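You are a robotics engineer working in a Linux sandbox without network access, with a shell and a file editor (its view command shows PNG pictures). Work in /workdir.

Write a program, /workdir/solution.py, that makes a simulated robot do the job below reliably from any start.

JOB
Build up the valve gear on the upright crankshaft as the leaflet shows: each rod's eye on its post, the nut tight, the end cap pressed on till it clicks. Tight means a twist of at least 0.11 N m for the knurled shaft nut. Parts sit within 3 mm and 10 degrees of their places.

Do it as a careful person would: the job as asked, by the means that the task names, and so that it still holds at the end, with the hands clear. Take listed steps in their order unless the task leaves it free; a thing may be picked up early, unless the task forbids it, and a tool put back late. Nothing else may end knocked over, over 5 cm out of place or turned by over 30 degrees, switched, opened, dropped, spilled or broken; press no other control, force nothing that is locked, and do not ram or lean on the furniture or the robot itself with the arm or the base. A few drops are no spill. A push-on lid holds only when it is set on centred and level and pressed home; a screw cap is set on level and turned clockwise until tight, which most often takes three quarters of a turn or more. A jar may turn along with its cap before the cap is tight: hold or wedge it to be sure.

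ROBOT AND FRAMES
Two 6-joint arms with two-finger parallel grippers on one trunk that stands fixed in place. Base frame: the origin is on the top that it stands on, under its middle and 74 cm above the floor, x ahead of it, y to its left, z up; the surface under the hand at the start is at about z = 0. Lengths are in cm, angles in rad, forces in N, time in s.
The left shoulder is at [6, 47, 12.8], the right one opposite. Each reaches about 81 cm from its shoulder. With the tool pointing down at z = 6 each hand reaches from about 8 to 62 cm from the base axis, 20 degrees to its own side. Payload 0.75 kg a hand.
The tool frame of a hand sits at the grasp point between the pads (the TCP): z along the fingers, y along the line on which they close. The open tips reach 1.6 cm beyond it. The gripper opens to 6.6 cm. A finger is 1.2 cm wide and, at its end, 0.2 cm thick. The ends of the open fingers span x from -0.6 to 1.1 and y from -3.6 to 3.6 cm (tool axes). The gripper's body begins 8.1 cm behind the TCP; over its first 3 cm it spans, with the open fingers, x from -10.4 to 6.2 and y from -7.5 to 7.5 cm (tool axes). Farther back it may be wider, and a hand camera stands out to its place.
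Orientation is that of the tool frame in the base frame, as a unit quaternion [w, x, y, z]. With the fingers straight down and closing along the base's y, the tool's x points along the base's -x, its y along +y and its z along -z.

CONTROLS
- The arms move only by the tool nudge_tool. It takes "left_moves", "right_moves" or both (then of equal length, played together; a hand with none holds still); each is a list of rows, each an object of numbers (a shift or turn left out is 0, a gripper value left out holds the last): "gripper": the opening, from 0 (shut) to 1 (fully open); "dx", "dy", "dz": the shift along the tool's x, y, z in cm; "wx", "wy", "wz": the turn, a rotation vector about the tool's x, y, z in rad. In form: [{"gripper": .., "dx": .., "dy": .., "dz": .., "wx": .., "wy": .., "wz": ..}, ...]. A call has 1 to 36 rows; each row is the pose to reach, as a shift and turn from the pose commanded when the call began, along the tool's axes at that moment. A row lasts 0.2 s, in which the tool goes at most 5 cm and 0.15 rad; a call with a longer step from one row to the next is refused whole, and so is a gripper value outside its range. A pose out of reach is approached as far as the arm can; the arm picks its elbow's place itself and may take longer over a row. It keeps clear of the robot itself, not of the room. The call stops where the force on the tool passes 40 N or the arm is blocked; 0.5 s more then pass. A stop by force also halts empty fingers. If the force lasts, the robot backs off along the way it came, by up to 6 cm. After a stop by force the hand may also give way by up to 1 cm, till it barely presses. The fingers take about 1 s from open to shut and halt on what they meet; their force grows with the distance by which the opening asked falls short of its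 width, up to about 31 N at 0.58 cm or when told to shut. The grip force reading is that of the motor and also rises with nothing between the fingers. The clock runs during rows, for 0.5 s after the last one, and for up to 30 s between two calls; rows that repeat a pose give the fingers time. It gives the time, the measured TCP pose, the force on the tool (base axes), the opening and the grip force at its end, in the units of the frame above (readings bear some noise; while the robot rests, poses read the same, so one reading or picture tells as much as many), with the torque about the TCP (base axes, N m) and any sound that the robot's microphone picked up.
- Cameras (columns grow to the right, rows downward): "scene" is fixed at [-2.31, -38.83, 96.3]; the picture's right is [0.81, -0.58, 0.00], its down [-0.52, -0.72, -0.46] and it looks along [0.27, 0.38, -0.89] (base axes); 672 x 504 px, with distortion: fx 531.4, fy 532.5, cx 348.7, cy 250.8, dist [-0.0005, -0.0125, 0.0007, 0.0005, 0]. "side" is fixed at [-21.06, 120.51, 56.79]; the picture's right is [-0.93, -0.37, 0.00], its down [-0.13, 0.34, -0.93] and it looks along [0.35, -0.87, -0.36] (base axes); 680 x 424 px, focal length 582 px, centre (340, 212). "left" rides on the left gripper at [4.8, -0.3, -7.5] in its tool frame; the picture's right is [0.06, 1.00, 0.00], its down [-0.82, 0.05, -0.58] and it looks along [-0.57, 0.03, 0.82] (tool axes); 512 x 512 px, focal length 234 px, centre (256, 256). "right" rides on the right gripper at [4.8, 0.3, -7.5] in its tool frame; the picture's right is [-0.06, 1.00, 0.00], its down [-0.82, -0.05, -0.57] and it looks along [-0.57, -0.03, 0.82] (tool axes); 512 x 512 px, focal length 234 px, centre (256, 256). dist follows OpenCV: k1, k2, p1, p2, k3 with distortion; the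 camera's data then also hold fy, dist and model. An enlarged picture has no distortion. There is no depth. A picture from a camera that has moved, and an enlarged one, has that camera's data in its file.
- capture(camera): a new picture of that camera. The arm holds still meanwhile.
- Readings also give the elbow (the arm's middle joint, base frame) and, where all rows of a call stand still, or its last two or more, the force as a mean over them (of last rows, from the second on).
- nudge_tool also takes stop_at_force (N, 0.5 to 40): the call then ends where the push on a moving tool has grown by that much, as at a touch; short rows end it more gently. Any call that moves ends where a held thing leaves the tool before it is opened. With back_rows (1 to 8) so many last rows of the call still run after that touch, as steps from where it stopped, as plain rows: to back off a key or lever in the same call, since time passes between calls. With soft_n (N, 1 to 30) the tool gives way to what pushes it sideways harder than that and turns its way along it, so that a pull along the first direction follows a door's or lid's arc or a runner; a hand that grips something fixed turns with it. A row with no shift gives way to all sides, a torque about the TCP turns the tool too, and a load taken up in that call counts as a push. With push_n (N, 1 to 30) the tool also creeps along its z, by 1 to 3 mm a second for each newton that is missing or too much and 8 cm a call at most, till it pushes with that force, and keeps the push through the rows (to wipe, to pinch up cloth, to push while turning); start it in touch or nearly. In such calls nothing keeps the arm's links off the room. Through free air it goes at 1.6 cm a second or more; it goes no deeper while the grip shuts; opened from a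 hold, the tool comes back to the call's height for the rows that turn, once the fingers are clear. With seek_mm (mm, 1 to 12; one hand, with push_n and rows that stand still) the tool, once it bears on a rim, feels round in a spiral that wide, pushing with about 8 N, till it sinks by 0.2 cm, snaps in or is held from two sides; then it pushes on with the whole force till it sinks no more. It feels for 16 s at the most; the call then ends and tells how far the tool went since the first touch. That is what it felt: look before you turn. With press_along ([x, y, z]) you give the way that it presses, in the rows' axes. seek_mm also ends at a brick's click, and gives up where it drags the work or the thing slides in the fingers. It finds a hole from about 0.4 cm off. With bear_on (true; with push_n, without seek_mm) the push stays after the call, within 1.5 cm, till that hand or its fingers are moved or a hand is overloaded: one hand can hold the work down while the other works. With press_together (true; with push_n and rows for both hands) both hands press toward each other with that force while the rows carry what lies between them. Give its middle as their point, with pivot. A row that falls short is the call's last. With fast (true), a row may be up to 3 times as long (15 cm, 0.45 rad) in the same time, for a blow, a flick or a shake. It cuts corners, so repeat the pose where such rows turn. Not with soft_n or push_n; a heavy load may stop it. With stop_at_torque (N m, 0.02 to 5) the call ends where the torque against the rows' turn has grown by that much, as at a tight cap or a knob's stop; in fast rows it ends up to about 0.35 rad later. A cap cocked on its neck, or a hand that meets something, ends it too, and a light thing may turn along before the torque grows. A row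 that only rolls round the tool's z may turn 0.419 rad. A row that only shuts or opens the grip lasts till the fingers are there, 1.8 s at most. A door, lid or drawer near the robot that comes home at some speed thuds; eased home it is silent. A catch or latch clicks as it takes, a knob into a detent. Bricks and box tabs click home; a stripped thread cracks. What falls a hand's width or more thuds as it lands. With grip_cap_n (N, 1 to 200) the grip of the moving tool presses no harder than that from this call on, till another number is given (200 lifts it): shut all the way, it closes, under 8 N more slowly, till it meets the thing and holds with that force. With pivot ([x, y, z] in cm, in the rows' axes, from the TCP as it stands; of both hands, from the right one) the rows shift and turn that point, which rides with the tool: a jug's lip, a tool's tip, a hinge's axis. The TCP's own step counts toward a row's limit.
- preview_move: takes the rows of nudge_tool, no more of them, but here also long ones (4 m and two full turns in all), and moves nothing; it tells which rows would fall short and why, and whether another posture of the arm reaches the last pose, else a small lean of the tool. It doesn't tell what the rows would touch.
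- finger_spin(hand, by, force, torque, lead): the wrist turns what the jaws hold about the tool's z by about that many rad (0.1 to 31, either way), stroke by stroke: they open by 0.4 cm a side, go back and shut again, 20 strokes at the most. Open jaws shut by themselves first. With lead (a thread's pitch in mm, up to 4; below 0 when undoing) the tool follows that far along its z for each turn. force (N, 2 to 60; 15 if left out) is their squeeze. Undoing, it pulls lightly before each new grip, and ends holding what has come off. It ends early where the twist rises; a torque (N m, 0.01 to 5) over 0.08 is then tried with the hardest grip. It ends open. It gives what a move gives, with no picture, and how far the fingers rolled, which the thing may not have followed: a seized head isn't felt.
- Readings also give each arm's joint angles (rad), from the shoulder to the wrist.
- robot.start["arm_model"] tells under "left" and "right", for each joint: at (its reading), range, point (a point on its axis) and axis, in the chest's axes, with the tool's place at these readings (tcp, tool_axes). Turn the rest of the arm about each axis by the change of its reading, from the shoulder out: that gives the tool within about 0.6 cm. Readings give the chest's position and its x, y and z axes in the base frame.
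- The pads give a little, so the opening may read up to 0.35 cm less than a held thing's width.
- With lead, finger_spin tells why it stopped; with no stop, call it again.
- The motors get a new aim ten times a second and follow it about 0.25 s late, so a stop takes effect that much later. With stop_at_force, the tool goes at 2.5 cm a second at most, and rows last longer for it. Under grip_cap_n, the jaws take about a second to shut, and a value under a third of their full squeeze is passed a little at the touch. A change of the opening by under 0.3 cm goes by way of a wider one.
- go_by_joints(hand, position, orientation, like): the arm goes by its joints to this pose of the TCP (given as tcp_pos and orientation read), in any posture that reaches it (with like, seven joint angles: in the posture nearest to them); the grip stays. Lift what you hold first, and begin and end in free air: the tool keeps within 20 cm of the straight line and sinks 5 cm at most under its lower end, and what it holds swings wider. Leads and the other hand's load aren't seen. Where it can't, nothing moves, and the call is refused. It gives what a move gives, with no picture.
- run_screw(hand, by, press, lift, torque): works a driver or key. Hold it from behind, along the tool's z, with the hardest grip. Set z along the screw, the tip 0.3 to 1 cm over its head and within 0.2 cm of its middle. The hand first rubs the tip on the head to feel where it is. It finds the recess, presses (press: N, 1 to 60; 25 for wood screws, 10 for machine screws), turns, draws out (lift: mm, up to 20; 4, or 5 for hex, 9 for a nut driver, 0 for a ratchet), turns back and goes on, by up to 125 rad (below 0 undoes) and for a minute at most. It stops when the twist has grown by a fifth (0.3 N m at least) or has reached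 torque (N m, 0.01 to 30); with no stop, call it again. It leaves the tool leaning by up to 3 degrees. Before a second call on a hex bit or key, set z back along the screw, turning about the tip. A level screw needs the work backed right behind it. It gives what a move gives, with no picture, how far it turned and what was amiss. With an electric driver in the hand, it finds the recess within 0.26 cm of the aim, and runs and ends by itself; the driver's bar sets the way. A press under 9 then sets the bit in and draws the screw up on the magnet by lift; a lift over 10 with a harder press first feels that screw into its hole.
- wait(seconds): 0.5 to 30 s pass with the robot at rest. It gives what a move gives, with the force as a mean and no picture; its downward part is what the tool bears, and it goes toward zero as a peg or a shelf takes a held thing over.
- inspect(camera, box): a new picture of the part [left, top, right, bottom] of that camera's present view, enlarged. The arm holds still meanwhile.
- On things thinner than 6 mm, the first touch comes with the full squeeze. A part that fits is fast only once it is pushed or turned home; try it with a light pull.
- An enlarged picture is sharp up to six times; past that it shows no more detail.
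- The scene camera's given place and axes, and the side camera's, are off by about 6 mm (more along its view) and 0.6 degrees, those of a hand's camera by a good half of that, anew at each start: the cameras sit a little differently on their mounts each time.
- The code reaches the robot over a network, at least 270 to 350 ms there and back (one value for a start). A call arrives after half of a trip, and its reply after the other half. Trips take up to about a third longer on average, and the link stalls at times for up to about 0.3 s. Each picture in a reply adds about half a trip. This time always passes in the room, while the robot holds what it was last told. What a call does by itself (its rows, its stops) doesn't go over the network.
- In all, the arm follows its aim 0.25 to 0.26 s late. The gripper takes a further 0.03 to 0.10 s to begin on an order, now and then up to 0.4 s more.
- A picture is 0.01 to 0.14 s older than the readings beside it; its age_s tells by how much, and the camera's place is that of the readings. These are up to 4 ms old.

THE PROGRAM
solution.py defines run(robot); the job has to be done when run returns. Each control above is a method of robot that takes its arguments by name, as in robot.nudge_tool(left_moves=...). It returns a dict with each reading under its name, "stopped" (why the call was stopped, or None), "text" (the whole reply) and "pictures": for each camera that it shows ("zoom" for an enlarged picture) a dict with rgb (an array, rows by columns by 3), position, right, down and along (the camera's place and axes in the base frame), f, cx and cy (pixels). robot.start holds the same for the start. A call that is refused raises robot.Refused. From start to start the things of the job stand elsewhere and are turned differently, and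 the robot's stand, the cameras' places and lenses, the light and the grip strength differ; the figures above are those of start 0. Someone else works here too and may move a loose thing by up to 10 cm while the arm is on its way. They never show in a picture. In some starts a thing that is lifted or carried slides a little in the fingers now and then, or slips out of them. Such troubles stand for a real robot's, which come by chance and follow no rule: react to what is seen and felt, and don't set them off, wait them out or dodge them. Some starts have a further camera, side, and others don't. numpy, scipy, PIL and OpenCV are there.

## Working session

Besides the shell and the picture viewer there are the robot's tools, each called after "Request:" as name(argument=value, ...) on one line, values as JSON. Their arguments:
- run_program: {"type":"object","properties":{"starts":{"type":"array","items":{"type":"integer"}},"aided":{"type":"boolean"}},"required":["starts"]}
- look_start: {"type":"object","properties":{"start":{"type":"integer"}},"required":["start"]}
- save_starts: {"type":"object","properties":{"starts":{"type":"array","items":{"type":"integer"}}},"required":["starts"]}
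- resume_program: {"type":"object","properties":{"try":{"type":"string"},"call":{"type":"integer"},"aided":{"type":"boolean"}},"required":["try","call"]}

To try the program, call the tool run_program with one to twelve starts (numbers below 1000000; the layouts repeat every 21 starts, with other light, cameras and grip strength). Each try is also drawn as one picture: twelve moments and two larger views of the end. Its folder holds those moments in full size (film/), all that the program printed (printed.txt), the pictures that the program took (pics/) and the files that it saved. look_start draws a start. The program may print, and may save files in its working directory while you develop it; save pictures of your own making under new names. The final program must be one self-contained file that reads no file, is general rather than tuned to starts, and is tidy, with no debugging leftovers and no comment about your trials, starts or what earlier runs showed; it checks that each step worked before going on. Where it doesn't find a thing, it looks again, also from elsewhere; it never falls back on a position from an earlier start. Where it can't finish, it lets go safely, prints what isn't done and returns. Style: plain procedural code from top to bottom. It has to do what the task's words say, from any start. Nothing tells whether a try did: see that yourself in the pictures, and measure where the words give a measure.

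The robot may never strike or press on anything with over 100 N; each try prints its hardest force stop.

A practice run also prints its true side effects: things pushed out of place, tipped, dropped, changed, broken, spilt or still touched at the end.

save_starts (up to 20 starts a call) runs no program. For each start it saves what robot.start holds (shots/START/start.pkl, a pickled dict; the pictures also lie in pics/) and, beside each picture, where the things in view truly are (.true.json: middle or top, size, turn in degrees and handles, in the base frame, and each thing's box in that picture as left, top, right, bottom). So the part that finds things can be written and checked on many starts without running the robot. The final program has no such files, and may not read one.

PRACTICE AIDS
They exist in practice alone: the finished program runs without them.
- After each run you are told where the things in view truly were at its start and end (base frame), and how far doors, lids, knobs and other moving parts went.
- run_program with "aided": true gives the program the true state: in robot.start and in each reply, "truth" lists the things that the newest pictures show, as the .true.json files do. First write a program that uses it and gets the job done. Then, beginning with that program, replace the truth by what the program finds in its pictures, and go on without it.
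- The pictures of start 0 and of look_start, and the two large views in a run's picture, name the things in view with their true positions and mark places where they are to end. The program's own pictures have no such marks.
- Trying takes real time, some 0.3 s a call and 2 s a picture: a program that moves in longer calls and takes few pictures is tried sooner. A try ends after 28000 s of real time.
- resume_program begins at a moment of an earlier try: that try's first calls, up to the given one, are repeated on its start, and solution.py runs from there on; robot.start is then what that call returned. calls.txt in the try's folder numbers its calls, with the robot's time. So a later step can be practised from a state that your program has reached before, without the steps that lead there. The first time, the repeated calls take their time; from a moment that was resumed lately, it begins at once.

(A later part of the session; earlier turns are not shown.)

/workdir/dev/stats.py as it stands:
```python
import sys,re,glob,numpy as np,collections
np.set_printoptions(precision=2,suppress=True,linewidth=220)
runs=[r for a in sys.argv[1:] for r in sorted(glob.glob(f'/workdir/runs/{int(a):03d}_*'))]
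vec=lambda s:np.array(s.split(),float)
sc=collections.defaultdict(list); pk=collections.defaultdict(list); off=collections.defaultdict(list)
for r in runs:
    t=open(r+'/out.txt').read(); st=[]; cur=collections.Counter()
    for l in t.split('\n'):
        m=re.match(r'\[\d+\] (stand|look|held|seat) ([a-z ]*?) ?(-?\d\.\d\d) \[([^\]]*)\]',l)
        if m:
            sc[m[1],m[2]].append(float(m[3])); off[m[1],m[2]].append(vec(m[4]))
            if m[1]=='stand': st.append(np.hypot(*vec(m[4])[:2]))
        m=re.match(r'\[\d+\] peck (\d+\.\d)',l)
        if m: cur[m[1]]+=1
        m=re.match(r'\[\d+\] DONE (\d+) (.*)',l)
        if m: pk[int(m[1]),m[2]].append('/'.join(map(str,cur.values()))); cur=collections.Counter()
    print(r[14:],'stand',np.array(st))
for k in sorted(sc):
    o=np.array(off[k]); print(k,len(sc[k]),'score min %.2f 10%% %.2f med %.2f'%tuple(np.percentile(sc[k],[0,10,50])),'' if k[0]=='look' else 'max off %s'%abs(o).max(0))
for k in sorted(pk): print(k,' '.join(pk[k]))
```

View /tmp/a.png

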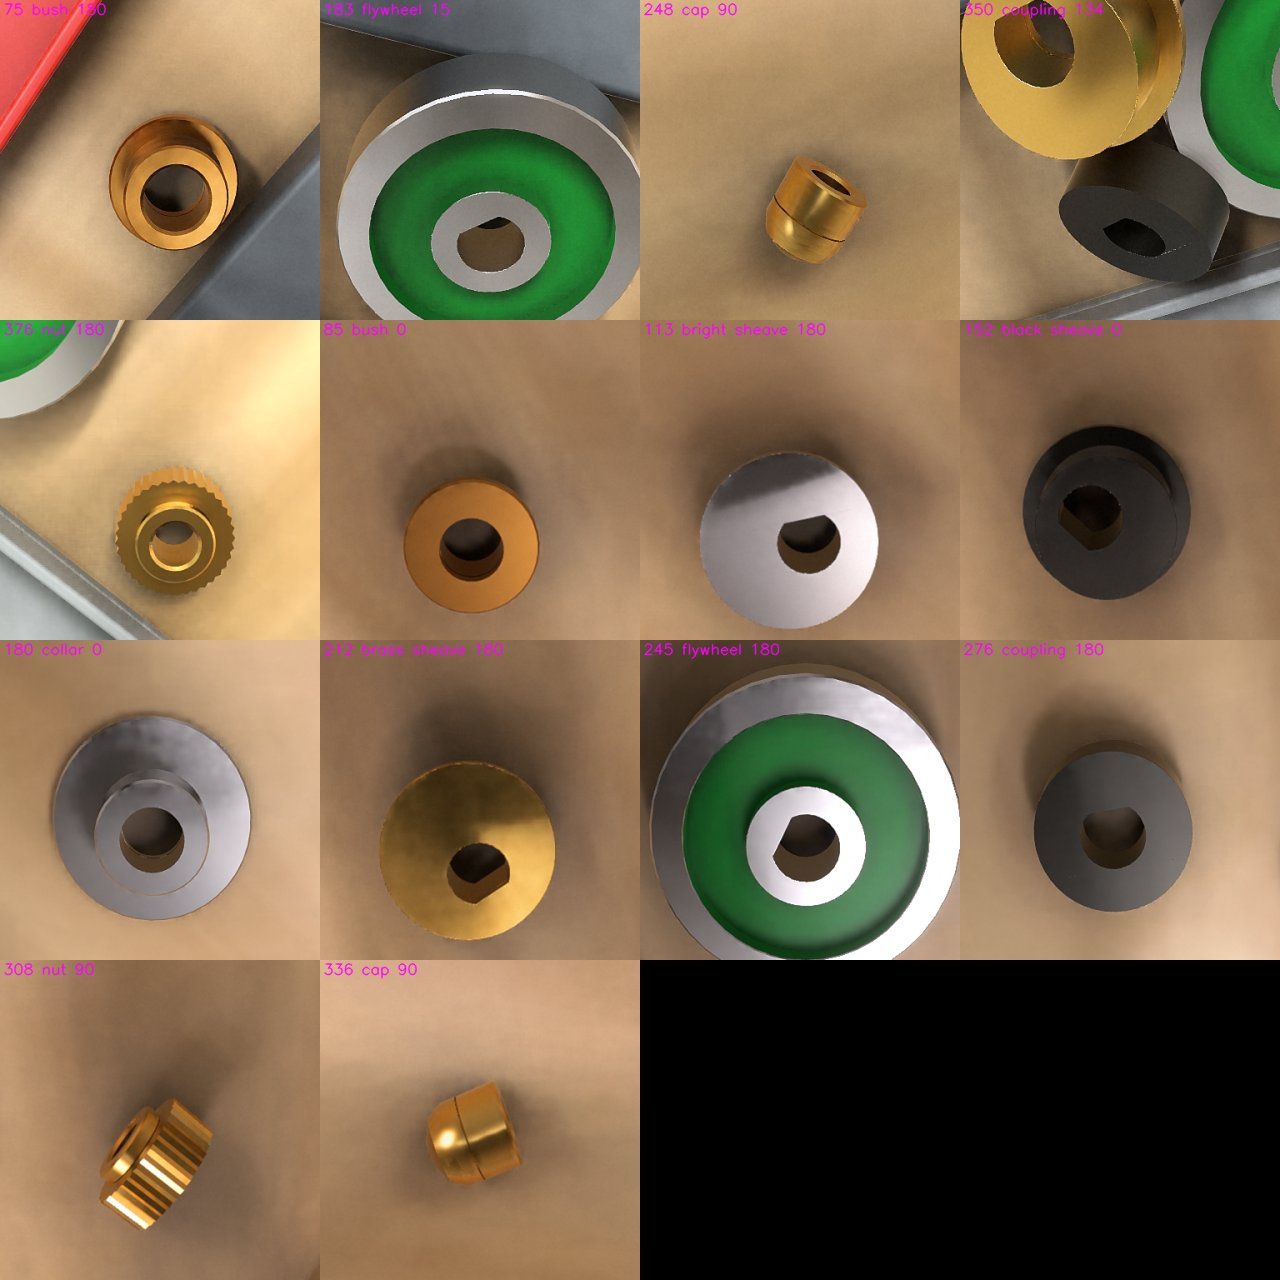

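Request:
run_program(starts=[6,9,11,12,13,15,16,17,19,20], aided=true)

```text
start 6: the program ran to its end; ended at 1071 s after 635 calls; force stops 1, the hardest at 40 N; side effects: none; picture: runs/020_start6/film.png
truly, at the start (base frame, cm): bronze bearing bush middle [20.7, 32.9, 0.6], turned -97.0 degrees; bright eccentric sheave middle [30.5, 22.6, 1.0], turned -15.0 degrees; bronze strap rod middle [45.5, 4.6, 0.5], turned -113.0 degrees; black eccentric sheave middle [19.0, 26.6, 0.6], turned 92.0 degrees; bronze strap rod middle [15.3, 14.5, 0.5], turned -101.0 degrees; flanged steel collar middle [32.5, -18.0, 1.0], turned 2.0 degrees; brass pump sheave middle [18.6, 1.1, 0.6], turned -176.0 degrees; green pump rod middle [37.7, 36.7, 0.9], turned -131.0 degrees; flanged steel collar middle [42.5, -39.3, 0.6], turned -104.0 degrees; solid flywheel middle [11.5, -28.2, 0.7], turned 19.0 degrees; black drive coupling middle [28.0, -23.8, 0.9], turned -91.0 degrees; knurled shaft nut middle [40.6, -4.9, 0.6], turned 40.0 degrees; domed end cap middle [38.7, -27.1, 1.2], turned 75.0 degrees; shallow grey tray middle [35.0, -21.5, 0.7], turned -90.0 degrees; crankshaft stand middle [30.5, 4.5, 9.8], turned -90.0 degrees; shallow red tray middle [35.0, 30.5, 0.7], turned -90.0 degrees
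truly, at the end (base frame, cm): bronze bearing bush middle [29.0, 4.5, 8.6], turned -133.0 degrees; bright eccentric sheave middle [29.0, 4.9, 9.8], turned -91.0 degrees; bronze strap rod middle [29.0, 1.1, 11.1], turned -90.0 degrees; black eccentric sheave middle [29.0, 4.1, 11.0], turned -90.0 degrees; bronze strap rod middle [29.0, 7.9, 9.9], turned 90.0 degrees; flanged steel collar middle [29.0, 4.5, 14.5], turned 21.0 degrees; brass pump sheave middle [29.4, 4.5, 13.3], turned -89.0 degrees; green pump rod middle [31.7, 4.5, 13.4], turned 0.0 degrees; flanged steel collar middle [29.0, 4.5, 12.2], turned -80.0 degrees; solid flywheel middle [29.0, 4.5, 15.7], turned -90.0 degrees; black drive coupling middle [29.0, 4.5, 16.9], turned -90.0 degrees; knurled shaft nut middle [29.0, 4.5, 18.1], turned -61.0 degrees; domed end cap middle [29.0, 4.5, 19.7], turned 90.0 degrees; shallow red tray middle [35.0, 30.5, 0.7], turned -90.0 degrees; yellow duster middle [56.2, 37.5, 1.9], its own corners [[65.4, 43.7, 1.5], [64.6, 33.0, 0.3], [45.4, 31.5, 0.6], [60.3, 47.5, 1.5]], 30% lying open; blue sock middle [40.0, 52.0, 0.3], its own corners (two of the hem, then the upper outer ends) [[21.9, 56.3, 0.6], [39.3, 43.5, 0.2], [59.4, 53.4, 0.3], [55.6, 60.0, 0.6]], the middle of its top edge [37.2, 53.1, 0.2], 100% lying open
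wall 1944 cpu 98

start 9: the program ran to its end; ended at 1176 s after 703 calls; force stops 1, the hardest at 40 N; side effects: none; picture: runs/020_start9/film.png
truly, at the start (base frame, cm): bronze bearing bush middle [19.6, 22.8, 0.6], turned 132.0 degrees; bright eccentric sheave middle [8.4, 34.3, 0.6], turned -97.0 degrees; bronze strap rod middle [28.0, 38.7, 0.9], turned -90.0 degrees; black eccentric sheave middle [55.3, 15.6, 0.6], turned -175.0 degrees; bronze strap rod middle [35.0, 38.7, 0.9], turned -90.0 degrees; flanged steel collar middle [17.9, 8.2, 0.6], turned -51.0 degrees; brass pump sheave middle [47.7, 2.9, 0.6], turned 15.0 degrees; green pump rod middle [42.0, 39.4, 0.9], turned -90.0 degrees; flanged steel collar middle [45.4, 15.2, 0.6], turned -40.0 degrees; solid flywheel middle [41.6, -12.7, 1.1], turned 92.0 degrees; black drive coupling middle [11.3, -2.0, 0.5], turned -180.0 degrees; knurled shaft nut middle [34.8, -12.6, 1.0], turned -155.0 degrees; domed end cap middle [9.7, -23.2, 0.8], turned 63.0 degrees; shallow grey tray middle [35.0, -16.5, 0.7], turned -90.0 degrees; crankshaft stand middle [30.5, 9.5, 9.8], turned -90.0 degrees; shallow red tray middle [35.0, 35.5, 0.7], turned -90.0 degrees
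truly, at the end (base frame, cm): bronze bearing bush middle [29.7, 10.6, 8.6], turned 163.0 degrees; bright eccentric sheave middle [29.7, 11.0, 9.8], turned -88.0 degrees; bronze strap rod middle [29.5, 14.0, 9.9], turned 93.0 degrees; black eccentric sheave middle [29.8, 10.2, 11.0], turned -87.0 degrees; bronze strap rod middle [29.9, 7.3, 11.1], turned -87.0 degrees; flanged steel collar middle [29.7, 10.6, 12.2], turned -54.0 degrees; brass pump sheave middle [30.1, 10.6, 13.3], turned -90.0 degrees; green pump rod middle [32.4, 10.7, 13.4], turned 3.0 degrees; flanged steel collar middle [29.8, 10.6, 14.5], turned -69.0 degrees; solid flywheel middle [19.6, 7.9, 2.9], turned 140.0 degrees; black drive coupling middle [11.3, -2.0, 0.5], turned -180.0 degrees; knurled shaft nut middle [34.8, -12.6, 1.0], turned -155.0 degrees; domed end cap middle [9.7, -23.2, 0.8], turned 63.0 degrees; shallow red tray middle [35.0, 35.5, 0.7], turned -90.0 degrees; yellow duster middle [56.2, 42.5, 1.9], its own corners [[65.4, 48.7, 1.5], [64.6, 38.0, 0.3], [45.4, 36.5, 0.6], [60.3, 52.5, 1.5]], 30% lying open; blue sock middle [40.0, 57.0, 0.3], its own corners (two of the hem, then the upper outer ends) [[21.9, 61.3, 0.6], [39.3, 48.5, 0.2], [59.4, 58.4, 0.3], [55.6, 65.0, 0.6]], the middle of its top edge [37.2, 58.1, 0.2], 100% lying open
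wall 2493 cpu 120

start 11: the program ran to its end; ended at 1138 s after 653 calls; force stops 0; side effects: none; picture: runs/020_start11/film.png
truly, at the start (base frame, cm): bronze bearing bush middle [36.3, 4.5, 0.6], turned -173.0 degrees; bright eccentric sheave middle [14.0, 18.0, 0.6], turned 174.0 degrees; bronze strap rod middle [13.5, 26.1, 0.5], turned 174.0 degrees; black eccentric sheave middle [53.4, 25.7, 0.6], turned 114.0 degrees; bronze strap rod middle [26.0, 39.2, 0.9], turned 42.0 degrees; flanged steel collar middle [13.8, -23.5, 0.6], turned -124.0 degrees; brass pump sheave middle [13.9, -30.8, 0.6], turned -155.0 degrees; green pump rod middle [38.8, 19.2, 0.5], turned 4.0 degrees; flanged steel collar middle [30.0, -9.1, 1.0], turned -136.0 degrees; solid flywheel middle [37.8, -12.8, 1.1], turned -1.0 degrees; black drive coupling middle [14.8, -2.5, 0.5], turned -161.0 degrees; knurled shaft nut middle [22.5, -19.3, 1.0], turned 48.0 degrees; domed end cap middle [16.4, 3.1, 0.8], turned -21.0 degrees; shallow grey tray middle [30.0, -16.5, 0.7], turned -90.0 degrees; crankshaft stand middle [25.5, 9.5, 9.8], turned -90.0 degrees; valve gear leaflet middle [56.3, -8.8, 13.3], turned -85.0 degrees
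truly, at the end (base frame, cm): bronze bearing bush middle [24.0, 9.5, 8.6], turned -162.0 degrees; bright eccentric sheave middle [24.0, 9.9, 9.8], turned -89.0 degrees; bronze strap rod middle [24.0, 12.9, 9.9], turned 90.0 degrees; black eccentric sheave middle [24.0, 9.1, 11.0], turned -89.0 degrees; bronze strap rod middle [24.0, 6.0, 11.1], turned -90.0 degrees; flanged steel collar middle [24.0, 9.5, 14.5], turned -112.0 degrees; brass pump sheave middle [24.4, 9.5, 13.3], turned -91.0 degrees; green pump rod middle [26.8, 9.5, 13.4], turned 0.0 degrees; flanged steel collar middle [24.0, 9.5, 12.2], turned 9.0 degrees; solid flywheel middle [24.0, 9.5, 15.7], turned -90.0 degrees; black drive coupling middle [24.0, 9.5, 16.9], turned -90.0 degrees; knurled shaft nut middle [24.0, 9.5, 18.1], turned 109.0 degrees; domed end cap middle [24.0, 9.5, 19.7], turned 102.0 degrees; yellow duster middle [51.2, 42.5, 1.9], its own corners [[60.4, 48.7, 1.5], [59.7, 38.0, 0.3], [40.5, 36.4, 0.6], [55.3, 52.4, 1.5]], 30% lying open; shallow red tray middle [30.0, 35.5, 0.7], turned -90.0 degrees; blue sock middle [35.0, 56.9, 0.3], its own corners (two of the hem, then the upper outer ends) [[16.9, 61.3, 0.6], [34.4, 48.5, 0.2], [54.4, 58.4, 0.3], [50.7, 65.0, 0.6]], the middle of its top edge [32.2, 58.1, 0.2], 100% lying open
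wall 2058 cpu 116

start 12: the program ran to its end; ended at 1062 s after 636 calls; force stops 0; side effects: none; picture: runs/020_start12/film.png
truly, at the start (base frame, cm): bronze bearing bush middle [40.7, 19.0, 0.6], turned 166.0 degrees; bright eccentric sheave middle [17.1, 23.6, 0.6], turned 32.0 degrees; bronze strap rod middle [28.0, 38.7, 0.9], turned -90.0 degrees; black eccentric sheave middle [38.8, 45.0, 1.1], turned 110.0 degrees; bronze strap rod middle [37.1, 37.2, 0.9], turned -19.0 degrees; flanged steel collar middle [33.6, -13.6, 1.0], turned 63.0 degrees; brass pump sheave middle [42.0, 12.1, 0.6], turned 3.0 degrees; green pump rod middle [54.1, 18.9, 0.5], turned -175.0 degrees; flanged steel collar middle [11.0, -2.2, 0.6], turned -112.0 degrees; solid flywheel middle [42.7, -0.5, 0.7], turned 94.0 degrees; black drive coupling middle [41.3, -26.4, 0.9], turned -117.0 degrees; knurled shaft nut middle [22.2, -23.8, 0.6], turned 22.0 degrees; domed end cap middle [29.4, -18.4, 1.2], turned 11.0 degrees; crankshaft stand middle [30.5, 9.5, 9.8], turned -90.0 degrees; shallow grey tray middle [35.0, -16.5, 0.7], turned -90.0 degrees; shallow red tray middle [35.0, 35.5, 0.7], turned -90.0 degrees
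truly, at the end (base frame, cm): bronze bearing bush middle [29.0, 9.5, 8.6], turned -178.0 degrees; bright eccentric sheave middle [29.0, 9.9, 9.8], turned -91.0 degrees; bronze strap rod middle [29.0, 12.9, 9.9], turned 90.0 degrees; bronze strap rod middle [29.0, 6.0, 11.1], turned -90.0 degrees; flanged steel collar middle [29.0, 9.5, 14.5], turned -154.0 degrees; brass pump sheave middle [29.4, 9.5, 13.3], turned -90.0 degrees; green pump rod middle [31.8, 9.5, 13.4], turned 0.0 degrees; flanged steel collar middle [29.0, 9.5, 12.2], turned -86.0 degrees; solid flywheel middle [29.0, 9.5, 15.7], turned -90.0 degrees; black drive coupling middle [29.0, 9.5, 16.9], turned -90.0 degrees; knurled shaft nut middle [29.0, 9.5, 18.1], turned 63.0 degrees; domed end cap middle [29.0, 9.5, 19.7], turned 60.0 degrees; shallow red tray middle [35.0, 35.5, 0.7], turned -90.0 degrees; yellow duster middle [56.2, 42.4, 1.9], its own corners [[65.4, 48.7, 1.5], [64.7, 38.0, 0.3], [45.4, 36.5, 0.6], [60.3, 52.4, 1.5]], 30% lying open; blue sock middle [40.0, 56.9, 0.3], its own corners (two of the hem, then the upper outer ends) [[21.9, 61.3, 0.6], [39.4, 48.5, 0.2], [59.4, 58.4, 0.3], [55.7, 65.0, 0.6]], the middle of its top edge [37.2, 58.1, 0.2], 100% lying open; shallow grey tray middle [35.0, -16.5, 0.7], turned -90.0 degrees
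wall 1923 cpu 89

start 13: the program ran to its end; ended at 1044 s after 625 calls; force stops 0; side effects: none; picture: runs/020_start13/film.png
truly, at the start (base frame, cm): bronze bearing bush middle [55.1, 18.9, 0.6], turned -55.0 degrees; bright eccentric sheave middle [21.2, 43.2, 0.6], turned 11.0 degrees; bronze strap rod middle [19.3, 33.5, 0.5], turned -88.0 degrees; black eccentric sheave middle [34.7, 25.6, 1.0], turned 2.0 degrees; bronze strap rod middle [35.0, 38.7, 0.9], turned -90.0 degrees; flanged steel collar middle [43.8, -0.1, 0.6], turned -117.0 degrees; brass pump sheave middle [40.2, -32.4, 0.6], turned 70.0 degrees; green pump rod middle [44.1, 10.7, 0.5], turned 71.0 degrees; flanged steel collar middle [28.2, -17.9, 1.0], turned 85.0 degrees; solid flywheel middle [40.8, -17.3, 1.1], turned -90.0 degrees; black drive coupling middle [43.7, -26.4, 0.9], turned 128.0 degrees; knurled shaft nut middle [19.9, -35.5, 0.6], turned -23.0 degrees; domed end cap middle [38.2, -26.9, 1.2], turned 26.0 degrees; shallow grey tray middle [35.0, -16.5, 0.7], turned -90.0 degrees; crankshaft stand middle [30.5, 9.5, 9.8], turned -90.0 degrees; valve gear leaflet middle [61.2, -12.6, 13.3], turned -88.0 degrees
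truly, at the end (base frame, cm): bronze bearing bush middle [29.0, 9.5, 8.6], turned 135.0 degrees; bright eccentric sheave middle [29.0, 9.9, 9.8], turned -90.0 degrees; bronze strap rod middle [29.0, 6.1, 11.1], turned -90.0 degrees; black eccentric sheave middle [29.0, 9.1, 11.0], turned -90.0 degrees; bronze strap rod middle [29.0, 12.9, 9.9], turned 90.0 degrees; flanged steel collar middle [29.0, 9.5, 12.2], turned -96.0 degrees; brass pump sheave middle [29.4, 9.5, 13.3], turned -90.0 degrees; green pump rod middle [31.7, 9.5, 13.4], turned 0.0 degrees; solid flywheel middle [29.0, 9.5, 15.7], turned -90.0 degrees; black drive coupling middle [29.0, 9.5, 16.9], turned -90.0 degrees; knurled shaft nut middle [29.0, 9.5, 18.1], turned -54.0 degrees; domed end cap middle [29.0, 9.5, 19.7], turned 44.0 degrees; shallow red tray middle [35.0, 35.5, 0.7], turned -90.0 degrees; yellow duster middle [56.2, 42.4, 1.9], its own corners [[65.4, 48.7, 1.5], [64.7, 38.0, 0.3], [45.4, 36.4, 0.6], [60.3, 52.4, 1.5]], 30% lying open; blue sock middle [40.0, 56.9, 0.3], its own corners (two of the hem, then the upper outer ends) [[21.9, 61.3, 0.6], [39.4, 48.5, 0.2], [59.4, 58.4, 0.3], [55.7, 65.0, 0.6]], the middle of its top edge [37.2, 58.1, 0.2], 100% lying open; shallow grey tray middle [35.0, -16.5, 0.7], turned -90.0 degrees
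wall 1840 cpu 80

start 15: the program ran to its end; ended at 1028 s after 638 calls; force stops 0; side effects: none; picture: runs/020_start15/film.png
truly, at the start (base frame, cm): bronze bearing bush middle [41.5, 10.1, 0.6], turned 9.0 degrees; bright eccentric sheave middle [32.2, 25.7, 1.0], turned -135.0 degrees; bronze strap rod middle [11.3, 13.9, 0.5], turned -128.0 degrees; black eccentric sheave middle [38.8, 27.0, 1.0], turned 158.0 degrees; bronze strap rod middle [29.5, 36.2, 0.9], turned -134.0 degrees; flanged steel collar middle [47.4, 13.5, 0.6], turned -28.0 degrees; brass pump sheave middle [42.5, -26.2, 1.0], turned -14.0 degrees; green pump rod middle [42.0, 39.4, 0.9], turned -90.0 degrees; flanged steel collar middle [38.0, -11.5, 1.0], turned -25.0 degrees; solid flywheel middle [43.2, -1.1, 0.7], turned 179.0 degrees; black drive coupling middle [10.5, -8.8, 0.5], turned 65.0 degrees; knurled shaft nut middle [43.8, -10.3, 1.0], turned 162.0 degrees; domed end cap middle [29.1, -6.8, 1.2], turned -62.0 degrees; crankshaft stand middle [30.5, 9.5, 9.8], turned -90.0 degrees; shallow grey tray middle [35.1, -17.7, 0.7], turned -90.0 degrees; shallow red tray middle [35.0, 35.5, 0.7], turned -90.0 degrees
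truly, at the end (base frame, cm): bronze bearing bush middle [29.0, 9.5, 8.6], turned -1.0 degrees; bright eccentric sheave middle [29.0, 9.9, 9.8], turned -90.0 degrees; bronze strap rod middle [29.0, 6.1, 11.1], turned -90.0 degrees; black eccentric sheave middle [29.0, 9.1, 11.0], turned -90.0 degrees; bronze strap rod middle [29.0, 13.0, 9.9], turned 90.0 degrees; flanged steel collar middle [29.0, 9.5, 12.2], turned -38.0 degrees; green pump rod middle [31.7, 9.5, 13.4], turned 0.0 degrees; flanged steel collar middle [29.0, 9.5, 14.5], turned -19.0 degrees; solid flywheel middle [29.0, 9.5, 15.7], turned -90.0 degrees; black drive coupling middle [29.0, 9.5, 16.9], turned -90.0 degrees; knurled shaft nut middle [29.0, 9.5, 18.1], turned 106.0 degrees; domed end cap middle [29.0, 9.5, 19.7], turned -85.0 degrees; shallow red tray middle [35.0, 35.5, 0.7], turned -90.0 degrees; yellow duster middle [56.2, 42.5, 1.9], its own corners [[65.4, 48.7, 1.5], [64.6, 38.0, 0.3], [45.4, 36.5, 0.6], [60.3, 52.5, 1.5]], 30% lying open; blue sock middle [40.0, 57.0, 0.3], its own corners (two of the hem, then the upper outer ends) [[21.9, 61.3, 0.6], [39.3, 48.5, 0.2], [59.4, 58.4, 0.3], [55.6, 65.0, 0.6]], the middle of its top edge [37.2, 58.1, 0.2], 100% lying open; shallow grey tray middle [35.1, -17.8, 0.7], turned -90.0 degrees
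wall 1875 cpu 91

start 16: the program ran to its end; ended at 1069 s after 632 calls; force stops 1, the hardest at 40 N; side effects: none; picture: runs/020_start16/film.png
truly, at the start (base frame, cm): bronze bearing bush middle [51.0, 21.0, 0.6], turned -13.0 degrees; bright eccentric sheave middle [38.1, 28.5, 1.0], turned -144.0 degrees; bronze strap rod middle [28.0, 38.7, 0.9], turned -90.0 degrees; black eccentric sheave middle [45.7, 5.9, 0.6], turned 102.0 degrees; bronze strap rod middle [37.5, 38.3, 0.9], turned -33.0 degrees; flanged steel collar middle [29.8, -9.7, 1.0], turned -154.0 degrees; brass pump sheave middle [42.6, -10.9, 1.0], turned 137.0 degrees; green pump rod middle [59.4, 23.2, 0.5], turned 3.0 degrees; flanged steel collar middle [34.0, -37.0, 0.6], turned -85.0 degrees; solid flywheel middle [21.2, -15.8, 0.7], turned -86.0 degrees; black drive coupling middle [38.6, -22.7, 0.9], turned 128.0 degrees; knurled shaft nut middle [17.6, -5.1, 0.6], turned 113.0 degrees; domed end cap middle [45.6, 10.6, 0.8], turned -120.0 degrees; crankshaft stand middle [30.5, 9.5, 9.8], turned -90.0 degrees; shallow grey tray middle [35.6, -16.6, 0.7], turned -88.0 degrees; shallow red tray middle [35.0, 35.5, 0.7], turned -90.0 degrees
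truly, at the end (base frame, cm): bronze bearing bush middle [29.0, 9.5, 8.6], turned -4.0 degrees; bright eccentric sheave middle [28.9, 9.9, 9.8], turned -85.0 degrees; bronze strap rod middle [28.9, 12.9, 9.9], turned 90.0 degrees; black eccentric sheave middle [29.0, 9.1, 11.0], turned -92.0 degrees; bronze strap rod middle [29.0, 6.1, 11.1], turned -90.0 degrees; flanged steel collar middle [29.0, 9.5, 14.5], turned -139.0 degrees; brass pump sheave middle [29.4, 9.5, 13.3], turned -91.0 degrees; green pump rod middle [31.7, 9.5, 13.4], turned 0.0 degrees; flanged steel collar middle [29.0, 9.5, 12.2], turned -60.0 degrees; solid flywheel middle [29.0, 9.5, 15.7], turned -90.0 degrees; black drive coupling middle [29.0, 9.5, 16.9], turned -90.0 degrees; knurled shaft nut middle [29.0, 9.5, 18.1], turned 78.0 degrees; domed end cap middle [29.0, 9.5, 19.7], turned -86.0 degrees; shallow red tray middle [35.0, 35.5, 0.7], turned -90.0 degrees; yellow duster middle [56.2, 42.5, 1.9], its own corners [[65.4, 48.7, 1.5], [64.6, 38.0, 0.3], [45.4, 36.5, 0.6], [60.3, 52.5, 1.5]], 30% lying open; blue sock middle [40.0, 57.0, 0.3], its own corners (two of the hem, then the upper outer ends) [[21.9, 61.3, 0.6], [39.3, 48.5, 0.2], [59.4, 58.4, 0.3], [55.6, 65.0, 0.6]], the middle of its top edge [37.2, 58.1, 0.2], 100% lying open
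wall 1921 cpu 86

start 17: the program ran to its end; ended at 940 s after 576 calls; force stops 0; side effects: none; picture: runs/020_start17/film.png
truly, at the start (base frame, cm): bronze bearing bush middle [40.9, 16.9, 0.6], turned -74.0 degrees; bright eccentric sheave middle [18.8, 17.1, 0.6], turned 90.0 degrees; bronze strap rod middle [24.7, 37.5, 0.9], turned -88.0 degrees; black eccentric sheave middle [45.5, 0.4, 0.6], turned -129.0 degrees; bronze strap rod middle [33.9, 38.7, 0.9], turned 75.0 degrees; flanged steel collar middle [45.3, 7.2, 0.6], turned -102.0 degrees; brass pump sheave middle [13.9, -3.6, 0.6], turned 94.0 degrees; green pump rod middle [58.5, 22.4, 0.5], turned 30.0 degrees; flanged steel collar middle [13.5, -22.7, 0.6], turned 162.0 degrees; solid flywheel middle [31.8, -32.0, 0.7], turned -90.0 degrees; black drive coupling middle [16.4, 9.0, 0.5], turned 153.0 degrees; knurled shaft nut middle [27.0, -14.2, 1.0], turned -80.0 degrees; domed end cap middle [19.9, 0.7, 0.8], turned 48.0 degrees; crankshaft stand middle [30.5, 9.5, 9.8], turned -90.0 degrees; shallow grey tray middle [35.0, -16.5, 0.7], turned -90.0 degrees; shallow red tray middle [31.8, 34.6, 0.7], turned -88.0 degrees
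truly, at the end (base frame, cm): bronze bearing bush middle [29.0, 9.5, 8.6], turned -71.0 degrees; bright eccentric sheave middle [29.0, 9.9, 9.8], turned -91.0 degrees; bronze strap rod middle [29.0, 12.9, 9.9], turned 90.0 degrees; black eccentric sheave middle [29.0, 9.1, 11.0], turned -90.0 degrees; bronze strap rod middle [29.0, 6.0, 11.1], turned -90.0 degrees; flanged steel collar middle [29.0, 9.5, 12.2], turned -86.0 degrees; brass pump sheave middle [29.4, 9.5, 13.3], turned -90.0 degrees; green pump rod middle [31.7, 9.5, 13.4], turned 0.0 degrees; flanged steel collar middle [29.0, 9.5, 14.5], turned -173.0 degrees; solid flywheel middle [29.0, 9.5, 15.7], turned -90.0 degrees; black drive coupling middle [29.0, 9.5, 16.9], turned -90.0 degrees; knurled shaft nut middle [29.0, 9.5, 18.1], turned -72.0 degrees; domed end cap middle [29.0, 9.5, 19.7], turned -150.0 degrees; shallow red tray middle [31.8, 34.6, 0.7], turned -88.0 degrees; yellow duster middle [56.2, 42.4, 1.9], its own corners [[65.4, 48.7, 1.5], [64.7, 38.0, 0.3], [45.4, 36.5, 0.5], [60.3, 52.5, 1.5]], 30% lying open; blue sock middle [40.0, 56.9, 0.3], its own corners (two of the hem, then the upper outer ends) [[21.9, 61.3, 0.6], [39.4, 48.5, 0.2], [59.4, 58.4, 0.3], [55.7, 65.0, 0.6]], the middle of its top edge [37.2, 58.1, 0.2], 100% lying open
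wall 1750 cpu 81

start 19: the program ran to its end; ended at 1008 s after 589 calls; force stops 0; side effects: none; picture: runs/020_start19/film.png
truly, at the start (base frame, cm): bronze bearing bush middle [48.2, 11.4, 0.6], turned 52.0 degrees; bright eccentric sheave middle [43.1, 28.3, 1.1], turned 4.0 degrees; bronze strap rod middle [28.8, 36.6, 0.9], turned -161.0 degrees; black eccentric sheave middle [16.5, 22.5, 0.6], turned -47.0 degrees; bronze strap rod middle [58.0, 22.1, 0.5], turned 62.0 degrees; flanged steel collar middle [43.0, -36.7, 0.6], turned -144.0 degrees; brass pump sheave middle [42.8, 1.4, 0.6], turned -18.0 degrees; green pump rod middle [41.6, 39.0, 1.0], turned -89.0 degrees; flanged steel collar middle [49.1, 17.7, 0.6], turned 81.0 degrees; solid flywheel middle [44.0, -20.9, 1.1], turned 25.0 degrees; black drive coupling middle [12.2, -9.8, 0.5], turned 99.0 degrees; knurled shaft nut middle [44.7, -5.7, 1.0], turned -127.0 degrees; domed end cap middle [31.4, -35.6, 0.8], turned -30.0 degrees; crankshaft stand middle [30.5, 9.5, 9.8], turned -90.0 degrees; shallow grey tray middle [36.8, -14.7, 0.7], turned -91.0 degrees; shallow red tray middle [34.7, 34.9, 0.7], turned -89.0 degrees
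truly, at the end (base frame, cm): bronze bearing bush middle [29.0, 9.5, 8.6], turned 41.0 degrees; bright eccentric sheave middle [29.0, 9.9, 9.8], turned -90.0 degrees; bronze strap rod middle [29.0, 13.0, 9.9], turned 90.0 degrees; bronze strap rod middle [29.0, 6.1, 11.1], turned -89.0 degrees; flanged steel collar middle [29.0, 9.5, 12.2], turned -96.0 degrees; brass pump sheave middle [29.4, 9.5, 13.3], turned -90.0 degrees; green pump rod middle [31.7, 9.5, 13.4], turned 0.0 degrees; flanged steel collar middle [29.0, 9.5, 14.5], turned 87.0 degrees; solid flywheel middle [29.0, 9.5, 15.7], turned -91.0 degrees; black drive coupling middle [29.0, 9.5, 16.9], turned -91.0 degrees; knurled shaft nut middle [29.0, 9.5, 18.1], turned -89.0 degrees; domed end cap middle [29.0, 9.5, 19.7], turned -87.0 degrees; shallow red tray middle [34.7, 34.9, 0.8], turned -89.0 degrees; yellow duster middle [56.2, 42.5, 1.9], its own corners [[65.4, 48.7, 1.5], [64.6, 38.0, 0.3], [45.4, 36.5, 0.7], [60.3, 52.5, 1.5]], 31% lying open; blue sock middle [40.0, 57.0, 0.3], its own corners (two of the hem, then the upper outer ends) [[21.9, 61.3, 0.6], [39.3, 48.5, 0.2], [59.4, 58.4, 0.3], [55.6, 65.0, 0.6]], the middle of its top edge [37.2, 58.1, 0.2], 100% lying open; shallow grey tray middle [36.8, -14.7, 0.7], turned -91.0 degrees
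wall 1866 cpu 81

start 20: the program ran to its end; ended at 988 s after 572 calls; force stops 0; side effects: none; picture: runs/020_start20/film.png
truly, at the start (base frame, cm): bronze bearing bush middle [37.3, 30.1, 1.1], turned 14.0 degrees; bright eccentric sheave middle [40.2, 41.3, 1.1], turned 164.0 degrees; bronze strap rod middle [12.3, 25.6, 0.5], turned 77.0 degrees; black eccentric sheave middle [16.8, 11.0, 0.6], turned -120.0 degrees; bronze strap rod middle [31.0, 41.8, 0.9], turned -141.0 degrees; flanged steel collar middle [25.4, -9.9, 1.0], turned 111.0 degrees; brass pump sheave middle [30.1, -19.8, 1.0], turned -162.0 degrees; green pump rod middle [45.6, 17.5, 0.5], turned 159.0 degrees; flanged steel collar middle [42.0, 5.3, 0.6], turned 83.0 degrees; solid flywheel middle [37.5, -24.4, 1.1], turned -139.0 degrees; black drive coupling middle [24.9, -31.5, 0.5], turned -113.0 degrees; knurled shaft nut middle [43.4, -11.1, 1.0], turned 63.0 degrees; domed end cap middle [17.8, -5.5, 0.8], turned -87.0 degrees; crankshaft stand middle [30.5, 9.5, 9.8], turned -90.0 degrees; shallow grey tray middle [34.2, -18.3, 0.7], turned -93.0 degrees; shallow red tray middle [35.0, 35.5, 0.7], turned -90.0 degrees
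truly, at the end (base frame, cm): bronze bearing bush middle [29.0, 9.5, 8.6], turned 44.0 degrees; bright eccentric sheave middle [29.0, 9.9, 9.8], turned -90.0 degrees; bronze strap rod middle [29.0, 6.1, 11.1], turned -90.0 degrees; black eccentric sheave middle [29.0, 9.1, 11.0], turned -91.0 degrees; bronze strap rod middle [29.0, 12.9, 9.9], turned 90.0 degrees; flanged steel collar middle [29.0, 9.5, 14.5], turned -104.0 degrees; brass pump sheave middle [29.4, 9.5, 13.3], turned -90.0 degrees; green pump rod middle [31.7, 9.5, 13.4], turned 0.0 degrees; flanged steel collar middle [29.0, 9.5, 12.2], turned 54.0 degrees; solid flywheel middle [29.0, 9.5, 15.7], turned -90.0 degrees; black drive coupling middle [29.0, 9.5, 16.9], turned -90.0 degrees; knurled shaft nut middle [29.0, 9.5, 18.1], turned 74.0 degrees; domed end cap middle [29.0, 9.5, 19.7], turned 14.0 degrees; shallow red tray middle [35.0, 35.5, 0.7], turned -90.0 degrees; yellow duster middle [56.2, 42.5, 1.9], its own corners [[65.4, 48.7, 1.5], [64.6, 38.0, 0.3], [45.4, 36.5, 0.6], [60.3, 52.5, 1.5]], 30% lying open; blue sock middle [40.0, 57.0, 0.3], its own corners (two of the hem, then the upper outer ends) [[21.9, 61.3, 0.6], [39.3, 48.5, 0.2], [59.4, 58.4, 0.3], [55.6, 65.0, 0.6]], the middle of its top edge [37.2, 58.1, 0.2], 100% lying open
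wall 1824 cpu 75
```

```bash
cd /workdir; for s in 6 9 11 12 13 15 16 17 19 20; do echo "== $s"; grep -E "TROUBLE|LOST|MOVED|REFUSED|Not done|shaft |Traceback|tip " runs/020_start$s/out.txt | cut -c1-260; done; python3 dev/stats.py 20 | cut -c1-200
```

```text
== 6
[290] TROUBLE the collar is not where it was seen
[373] TROUBLE the left arm was stopped: stopped (left hand): the force on the tool passed its limit at 40 N (the readings are from after the stop); the commanded pose is now the measured one
== 9
[353] TROUBLE the left arm was stopped: stopped (left hand): the force on the tool passed its limit at 40 N (the readings are from after the stop); the commanded pose is now the measured one
[547] TROUBLE the flywheel does not go on
[555] TROUBLE something lies where the flywheel was to go
[562] TROUBLE something lies where the flywheel was to go
[607] TROUBLE the flywheel jams on the way down
[621] TROUBLE the flywheel is not where it was seen
[702] TROUBLE the flywheel is not found
[702] Not done, because the flywheel is not found: flywheel, coupling, nut, cap.
== 11
[144] TROUBLE the left arm was stopped: stopped (left hand): the held thing left the tool; the commanded pose is now the measured one
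[146] LOST black sheave [37.037 31.514 24.721] 0.0 [([50.2, 35.1, 1.0], 180.0, 15)]
[229] TROUBLE the right arm was stopped: stopped (right hand): the held thing left the tool; the commanded pose is now the measured one
[232] LOST collar [ 12.96  -23.546   5.205] 0.0 [([13.9, -23.5, 0.6], -131.0, 0), ([30.0, -9.1, 1.0], -136.0, 0)]
[243] TROUBLE the right arm was stopped: stopped (right hand): the held thing left the tool; the commanded pose is now the measured one
[245] LOST collar [23.573 -7.533 13.86 ] 0.0 [([13.9, -23.5, 0.6], -131.0, 0), ([27.2, -7.9, 1.0], -51.0, 0)]
[421] REFUSED it found no way there; nothing moved
[520] TROUBLE the left arm was stopped: stopped (left hand): the held thing left the tool; the commanded pose is now the measured one
[522] LOST nut [9.831 9.818 5.698] 0.0 [([10.6, 10.0, 0.6], 133.0, 0)]
== 12
[66] TROUBLE the left arm was stopped: stopped (left hand): the held thing left the tool; the commanded pose is now the measured one
[68] LOST bush [41.24  18.91   5.075] 0.0 [([42.4, 19.8, 0.6], 163.0, 0)]
[230] TROUBLE the left arm was stopped: stopped (left hand): the held thing left the tool; the commanded pose is now the measured one
[232] LOST collar [14.042  3.756  5.386] 0.0 [([13.4, 4.0, 0.6], -176.0, 0), ([11.0, -2.2, 0.6], -112.0, 0)]
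== 13
[436] TROUBLE the fingers do not get down beside the nut
== 15
[65] TROUBLE the fingers did not close on the bush
[73] TROUBLE the bush is not where it was seen
[575] TROUBLE the fingers do not get down beside the cap
[582] TROUBLE a fingertip lands on something beside the cap
[592] TROUBLE a fingertip lands on something beside the cap
== 16
[279] TROUBLE the left arm was stopped: stopped (left hand): the force on the tool passed its limit at 40 N (the readings are from after the stop); the commanded pose is now the measured one
[281] REFUSED it found no way there; nothing moved
[371] TROUBLE the fingers did not close on the flywheel
[387] TROUBLE the fingers did not close on the flywheel
== 17
[545] TROUBLE the fingers did not close on the cap
[551] TROUBLE the cap is not where it was seen
== 19
[177] TROUBLE a place is out of reach
== 20
020_start11 stand [0.19 0.02 0.06 0.09 0.08 0.09 0.02 0.12 0.13 0.01 0.22 0.04 0.1 ]
020_start12 stand [0.07 0.03 0.14 0.04 0.11 0.29 0.09 0.07 0.2  0.07 0.16 0.1  0.05]
020_start13 stand [0.03 0.08 0.1  0.06 0.1  0.26 0.1  0.1  0.04 0.01 0.04 0.42 0.03]
020_start15 stand [0.12 0.11 0.32 0.07 0.02 0.18 0.16 0.02 0.12 0.08 0.11 0.15 0.06]
020_start16 stand [0.09 0.09 0.05 0.07 0.17 0.04 0.09 0.14 0.07 0.05 0.12 0.03 0.03]
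020_start17 stand [0.05 0.1  0.1  0.05 0.02 0.04 0.05 0.06 0.24 0.04 0.02 0.05 0.06]
020_start19 stand [0.11 0.12 0.17 0.06 0.11 0.09 0.02 0.06 0.17 0.09 0.17 0.25 0.08]
020_start20 stand [0.03 0.01 0.07 0.08 0.08 0.14 0.07 0.03 0.13 0.02 0.13 0.08 0.01]
020_start6 stand [0.04 0.02 0.11 0.01 0.21 0.26 0.04 0.09 0.22 0.07 0.14 0.16 0.06]
020_start9 stand [0.05 0.05 0.05 0.04 0.05 0.03 0.05 0.04 0.18 0.83 0.52]
('held', 'black sheave') 12 score min 0.80 10% 0.83 med 0.84 max off [0.1  0.12 0.34 0.13 0.13 0.08]
('held', 'brass sheave') 24 score min 0.74 10% 0.79 med 0.82 max off [0.2  0.11 0.19 0.02 0.02 0.15]
('held', 'bright sheave') 12 score min 0.80 10% 0.82 med 0.82 max off [0.08 0.09 0.14 0.01 0.02 0.02]
('held', 'bronze rod') 45 score min 0.82 10% 0.83 med 0.84 max off [0.34 0.03 0.21 0.03 0.04 0.01]
('held', 'bush') 12 score min 0.80 10% 0.81 med 0.83 max off [0.07 0.07 0.34 0.01 0.01 0.  ]
('held', 'cap') 19 score min 0.77 10% 0.79 med 0.82 max off [0.16 0.1  0.25 0.02 0.02 0.  ]
('held', 'collar') 48 score min 0.36 10% 0.79 med 0.83 max off [0.62 0.28 0.55 0.02 0.04 0.  ]
('held', 'coupling') 19 score min 0.83 10% 0.83 med 0.84 max off [0.07 0.14 0.22 0.01 0.01 0.24]
('held', 'flywheel') 61 score min 0.20 10% 0.25 med 0.84 max off [0.63 0.81 0.3  0.06 0.04 2.23]
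('held', 'green rod') 26 score min 0.44 10% 0.64 med 0.79 max off [0.46 0.35 0.21 0.1  0.04 0.04]
('held', 'nut') 27 score min 0.51 10% 0.54 med 0.60 max off [0.12 0.1  0.18 0.13 0.06 0.  ]
('look', 'black sheave') 16 score min 0.66 10% 0.72 med 0.78 
('look', 'brass sheave') 24 score min 0.67 10% 0.68 med 0.76 
('look', 'bright sheave') 12 score min 0.72 10% 0.79 med 0.82 
('look', 'bronze rod') 25 score min 0.77 10% 0.79 med 0.83 
('look', 'bush') 18 score min 0.00 10% 0.76 med 0.84 
('look', 'cap') 24 score min 0.08 10% 0.72 med 0.77 
('look', 'collar') 38 score min 0.00 10% 0.68 med 0.78 
('look', 'coupling') 26 score min 0.66 10% 0.78 med 0.82 
('look', 'flywheel') 41 score min 0.20 10% 0.86 med 0.92 
('look', 'green rod') 13 score min 0.66 10% 0.77 med 0.80 
('look', 'nut') 30 score min 0.61 10% 0.68 med 0.81 
('seat', 'black sheave') 10 score min 0.81 10% 0.83 med 0.84 max off [0.03 0.14 0.07 0.01 0.01 0.02]
('seat', 'brass sheave') 10 score min 0.81 10% 0.83 med 0.83 max off [0.06 0.09 0.09 0.01 0.01 0.02]
('seat', 'bright sheave') 10 score min 0.79 10% 0.81 med 0.82 max off [0.06 0.07 0.09 0.01 0.01 0.06]
('seat', 'bronze rod') 20 score min 0.78 10% 0.79 med 0.81 max off [0.08 0.08 0.05 0.01 0.03 0.01]
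('seat', 'bush') 10 score min 0.81 10% 0.81 med 0.83 max off [0.05 0.07 0.06 0.01 0.01 0.  ]
('seat', 'cap') 9 score min 0.78 10% 0.80 med 0.80 max off [0.1  0.12 0.09 0.01 0.01 0.  ]
('seat', 'collar') 20 score min 0.80 10% 0.80 med 0.82 max off [0.24 0.17 0.14 0.01 0.01 0.  ]
('seat', 'coupling') 9 score min 0.81 10% 0.83 med 0.83 max off [0.07 0.08 0.08 0.01 0.01 0.01]
('seat', 'flywheel') 9 score min 0.83 10% 0.83 med 0.83 max off [0.09 0.11 0.13 0.01 0.01 0.03]
('seat', 'green rod') 10 score min 0.73 10% 0.75 med 0.77 max off [0.1  0.1  0.06 0.01 0.02 0.01]
('seat', 'nut') 18 score min 0.52 10% 0.53 med 0.56 max off [0.12 0.11 0.21 0.03 0.03 0.  ]
('stand', '') 128 score min 0.45 10% 0.82 med 0.84 max off [0.64 0.53 0.32 0.   0.01 0.03]
(0, 'bush') 1/1 1/1 1/1 1/1 1/1 1/1 1/1 1/1 1/1 1/1
(1, 'bright sheave') 1/1 1/1 1/1 1/1 1/1 1/1 1/1 1/1 1/1 1/1
(2, 'bronze rod') 1 1 1 1 1 2 1 1 1 1
(3, 'black sheave') 1/1 1/1 1/1 1/1 1/1 1/1 1/1 1/1 1/1 1/1
(4, 'bronze rod') 1 1 1 1 1 1 1 1 1 1
(5, 'collar') 1/1 1/1 1/1 1/1 1/1 1/1 1/1 1/1 1/1 1/1
(6, 'brass sheave') 1/1 1/1 1/1 1/1 1/1 1/1 1/1 1/1 1/1 1/1
(7, 'green rod') 1 1 1 1 1 1 1 1 1 1
(8, 'collar') 1/1 1/1 1/1 1/1 1/1 1/1 1/1 1/1 1/1 1/1
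(9, 'flywheel') 1/1 1/1 1/1 1/1 1/1 1/1 1/1 1/1 1/1
(10, 'coupling') 1/1 1/1 1/1 1/1 1/1 1/1 1/1 1/1 1/1
(11, 'nut') 1 1 1 1 1 1 1 3 1
(12, 'cap') 1 1 1 1 1 1 1 1 1
```

```bash
cd /workdir && show(){ awk -F'[][]' -v a=$2 -v b=$3 '$2>=a && $2<=b' runs/020_start$1/out.txt | cut -c1-190; }; echo "== 9"; show 9 325 385; echo ...; show 9 400 470;  show 9 540 625
```

```text
== 9
[326] look flywheel 0.87 [-0.112  0.204  0.063 -0.001  0.006 -0.017]
[326] take flywheel right direct False [ 41.733 -12.655   0.322] lean 0.00
[329] at grasp [ 0.006  0.046 -0.036]
[330] width 5.62 27.2
[332] held flywheel 0.85 [-0.003  0.04   0.129 -0.008  0.001 -0.003]
[335] held flywheel 0.85 [ 0.002  0.016  0.006  0.001 -0.    -0.002]
[337] set down at [14.082 -9.86  -0.042] 0.010357879850026508
[344] look flywheel 0.92 [-0.15  -0.032 -0.084 -0.003 -0.006  0.002]
[346] look flywheel 0.92 [ 0.084 -0.046  0.024 -0.     0.    -0.016]
[346] take flywheel left direct True [14.063 -9.96  -0.06 ] lean 0.00
[350] at grasp [ 0.046  0.047 -0.065]
[351] width 5.66 27.1
[353] TROUBLE the left arm was stopped: stopped (left hand): the force on the tool passed its limit at 40 N (the readings are from after the stop); the commanded pose is now the measured one
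[355] held flywheel 0.85 [-0.067  0.045  0.301  0.    -0.     0.045]
[357] held flywheel 0.85 [ 0.004 -0.001 -0.008  0.002  0.001 -0.048]
[359] set down at [14.091 13.889 -0.032] 0.010109672015180055
[363] look flywheel 0.95 [ 0.049 -0.083 -0.122 -0.003 -0.003  0.005]
[363] take flywheel left direct True [14.141 13.807 -0.122] lean 0.00
[366] at grasp [-0.044 -0.095  0.063]
[367] width 5.62 27.2
[371] held flywheel 0.85 [-0.031  0.058  0.004  0.003 -0.002 -0.019]
[372] stand  0.53 [ 0.639 -0.527  0.083  0.001 -0.001  0.031]
[374] peck 19.65 [0 0 0] [ 0.028 -0.16  19.571] [-3.1, 3.7, 10.2]
[376] held flywheel 0.84 [-0.009  0.039  0.018  0.043  0.008  0.001]
[378] peck 19.65 [0 0 0] [-0.087 -0.158 19.585] [-4.3, 6.1, 8.7]
[380] held flywheel 0.85 [-0.007  0.034  0.014  0.036  0.007  0.006]
[383] peck 19.65 [0.16 0.   0.  ] [ 0.073 -0.173 19.581] [-5.7, 9.2, 5.5]
[385] held flywheel 0.85 [-0.002  0.005  0.001  0.006  0.001 -0.003]
...
[403] peck 17.1 [0 0 0] [ 0.093 -0.389 17.078] [1.9, -2.0, 12.7]
[405] held flywheel 0.29 [-0.09   0.342  0.113  0.043 -0.004 -0.025]
[415] peck 17.1 [0 0 0] [ 0.06  -0.3   17.049] [-2.2, 3.6, 8.7]
[417] held flywheel 0.25 [-0.604  0.158  0.142  0.044 -0.016  0.079]
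[427] peck 17.1 [0.16 0.   0.  ] [ 0.121 -0.298 16.969] [-3.4, 4.9, 8.1]
[429] held flywheel 0.28 [-0.634  0.005  0.09   0.015  0.032  0.035]
[439] peck 17.1 [-0.08   0.139  0.   ] [-0.098 -0.253 17.106] [-1.3, 2.3, 8.4]
[441] held flywheel 0.24 [-0.128 -0.72   0.006 -0.001  0.038 -0.052]
[451] peck 17.1 [-0.08  -0.139  0.   ] [ 0.049 -0.303 17.009] [-3.2, 3.3, 5.3]
[453] held flywheel 0.29 [ 0.011  0.133  0.076  0.021 -0.031  0.042]
[463] peck 17.1 [0.08  0.139 0.   ] [ 0.095 -0.259 16.995] [-2.0, 2.3, 3.7]
[465] held flywheel 0.25 [-0.092 -0.535 -0.037 -0.021  0.009  0.127]
[540] peck 17.1 [-0.3  0.   0. ] [-0.112 -0.257 17.136] [-1.2, -1.2, 7.5]
[542] held flywheel 0.28 [ 0.456 -0.573  0.009  0.016  0.036  0.047]
[545] peck 17.1 [ 0.15 -0.26  0.  ] [ 0.755 -0.274 16.716] [2.2, -6.9, 12.0]
[547] held flywheel 0.27 [ 0.375 -0.715 -0.013 -0.011  0.041  0.162]
[547] TROUBLE the flywheel does not go on
[550] held flywheel 0.27 [ 0.416 -0.573  0.093  0.021  0.     0.181]
[553] held flywheel 0.21 [ 0.387 -0.72  -0.047  0.015  0.017  1.562]
[555] set down at [15.019  3.155  1.405] 0.05012684259239512
[555] TROUBLE something lies where the flywheel was to go
[558] held flywheel 0.22 [-0.165  0.623  0.128  0.057  0.017  0.221]
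[560] held flywheel 0.23 [-0.15   0.635  0.143  0.059 -0.005  0.226]
[562] set down at [20.902 -2.459  1.257] 0.03804992233651042
[562] TROUBLE something lies where the flywheel was to go
[565] held flywheel 0.29 [ 0.452 -0.525 -0.026 -0.012  0.004  1.96 ]
[568] held flywheel 0.24 [0.036 0.089 0.121 0.005 0.027 0.517]
[570] set down at [14.332 23.832 -0.138] 0.014557766261686119
[574] look flywheel 0.95 [ 0.367 -0.781 -0.095 -0.002 -0.006  0.535]
[574] take flywheel left direct True [14.704 23.053 -0.095] lean 0.00
[580] at grasp [ 0.108 -0.069  0.053]
[581] width 5.62 27.1
[585] held flywheel 0.80 [-0.     0.126 -0.034  0.003  0.002 -0.018]
[586] stand  0.45 [ 0.516  0.079  0.031 -0.     0.     0.013]
[595] peck 19.65 [0 0 0] [-0.086 -0.322 19.133] [-2.2, -0.5, 7.1]
[606] peck 17.1 [0 0 0] [ 0.357 -0.197 16.689] [0.8, -5.2, 12.9]
[607] TROUBLE the flywheel jams on the way down
[610] held flywheel 0.26 [ 0.324 -0.712 -0.049  0.01   0.004 -1.702]
[615] held flywheel 0.20 [ 0.107 -0.529 -0.038  0.025  0.01   2.225]
[617] set down at [19.809  7.825 -0.162] 0.0057213750310351075
[621] look flywheel 0.20 [-0.926 -1.663 -0.188  0.001  0.004 -1.827]
[621] TROUBLE the flywheel is not where it was seen
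```

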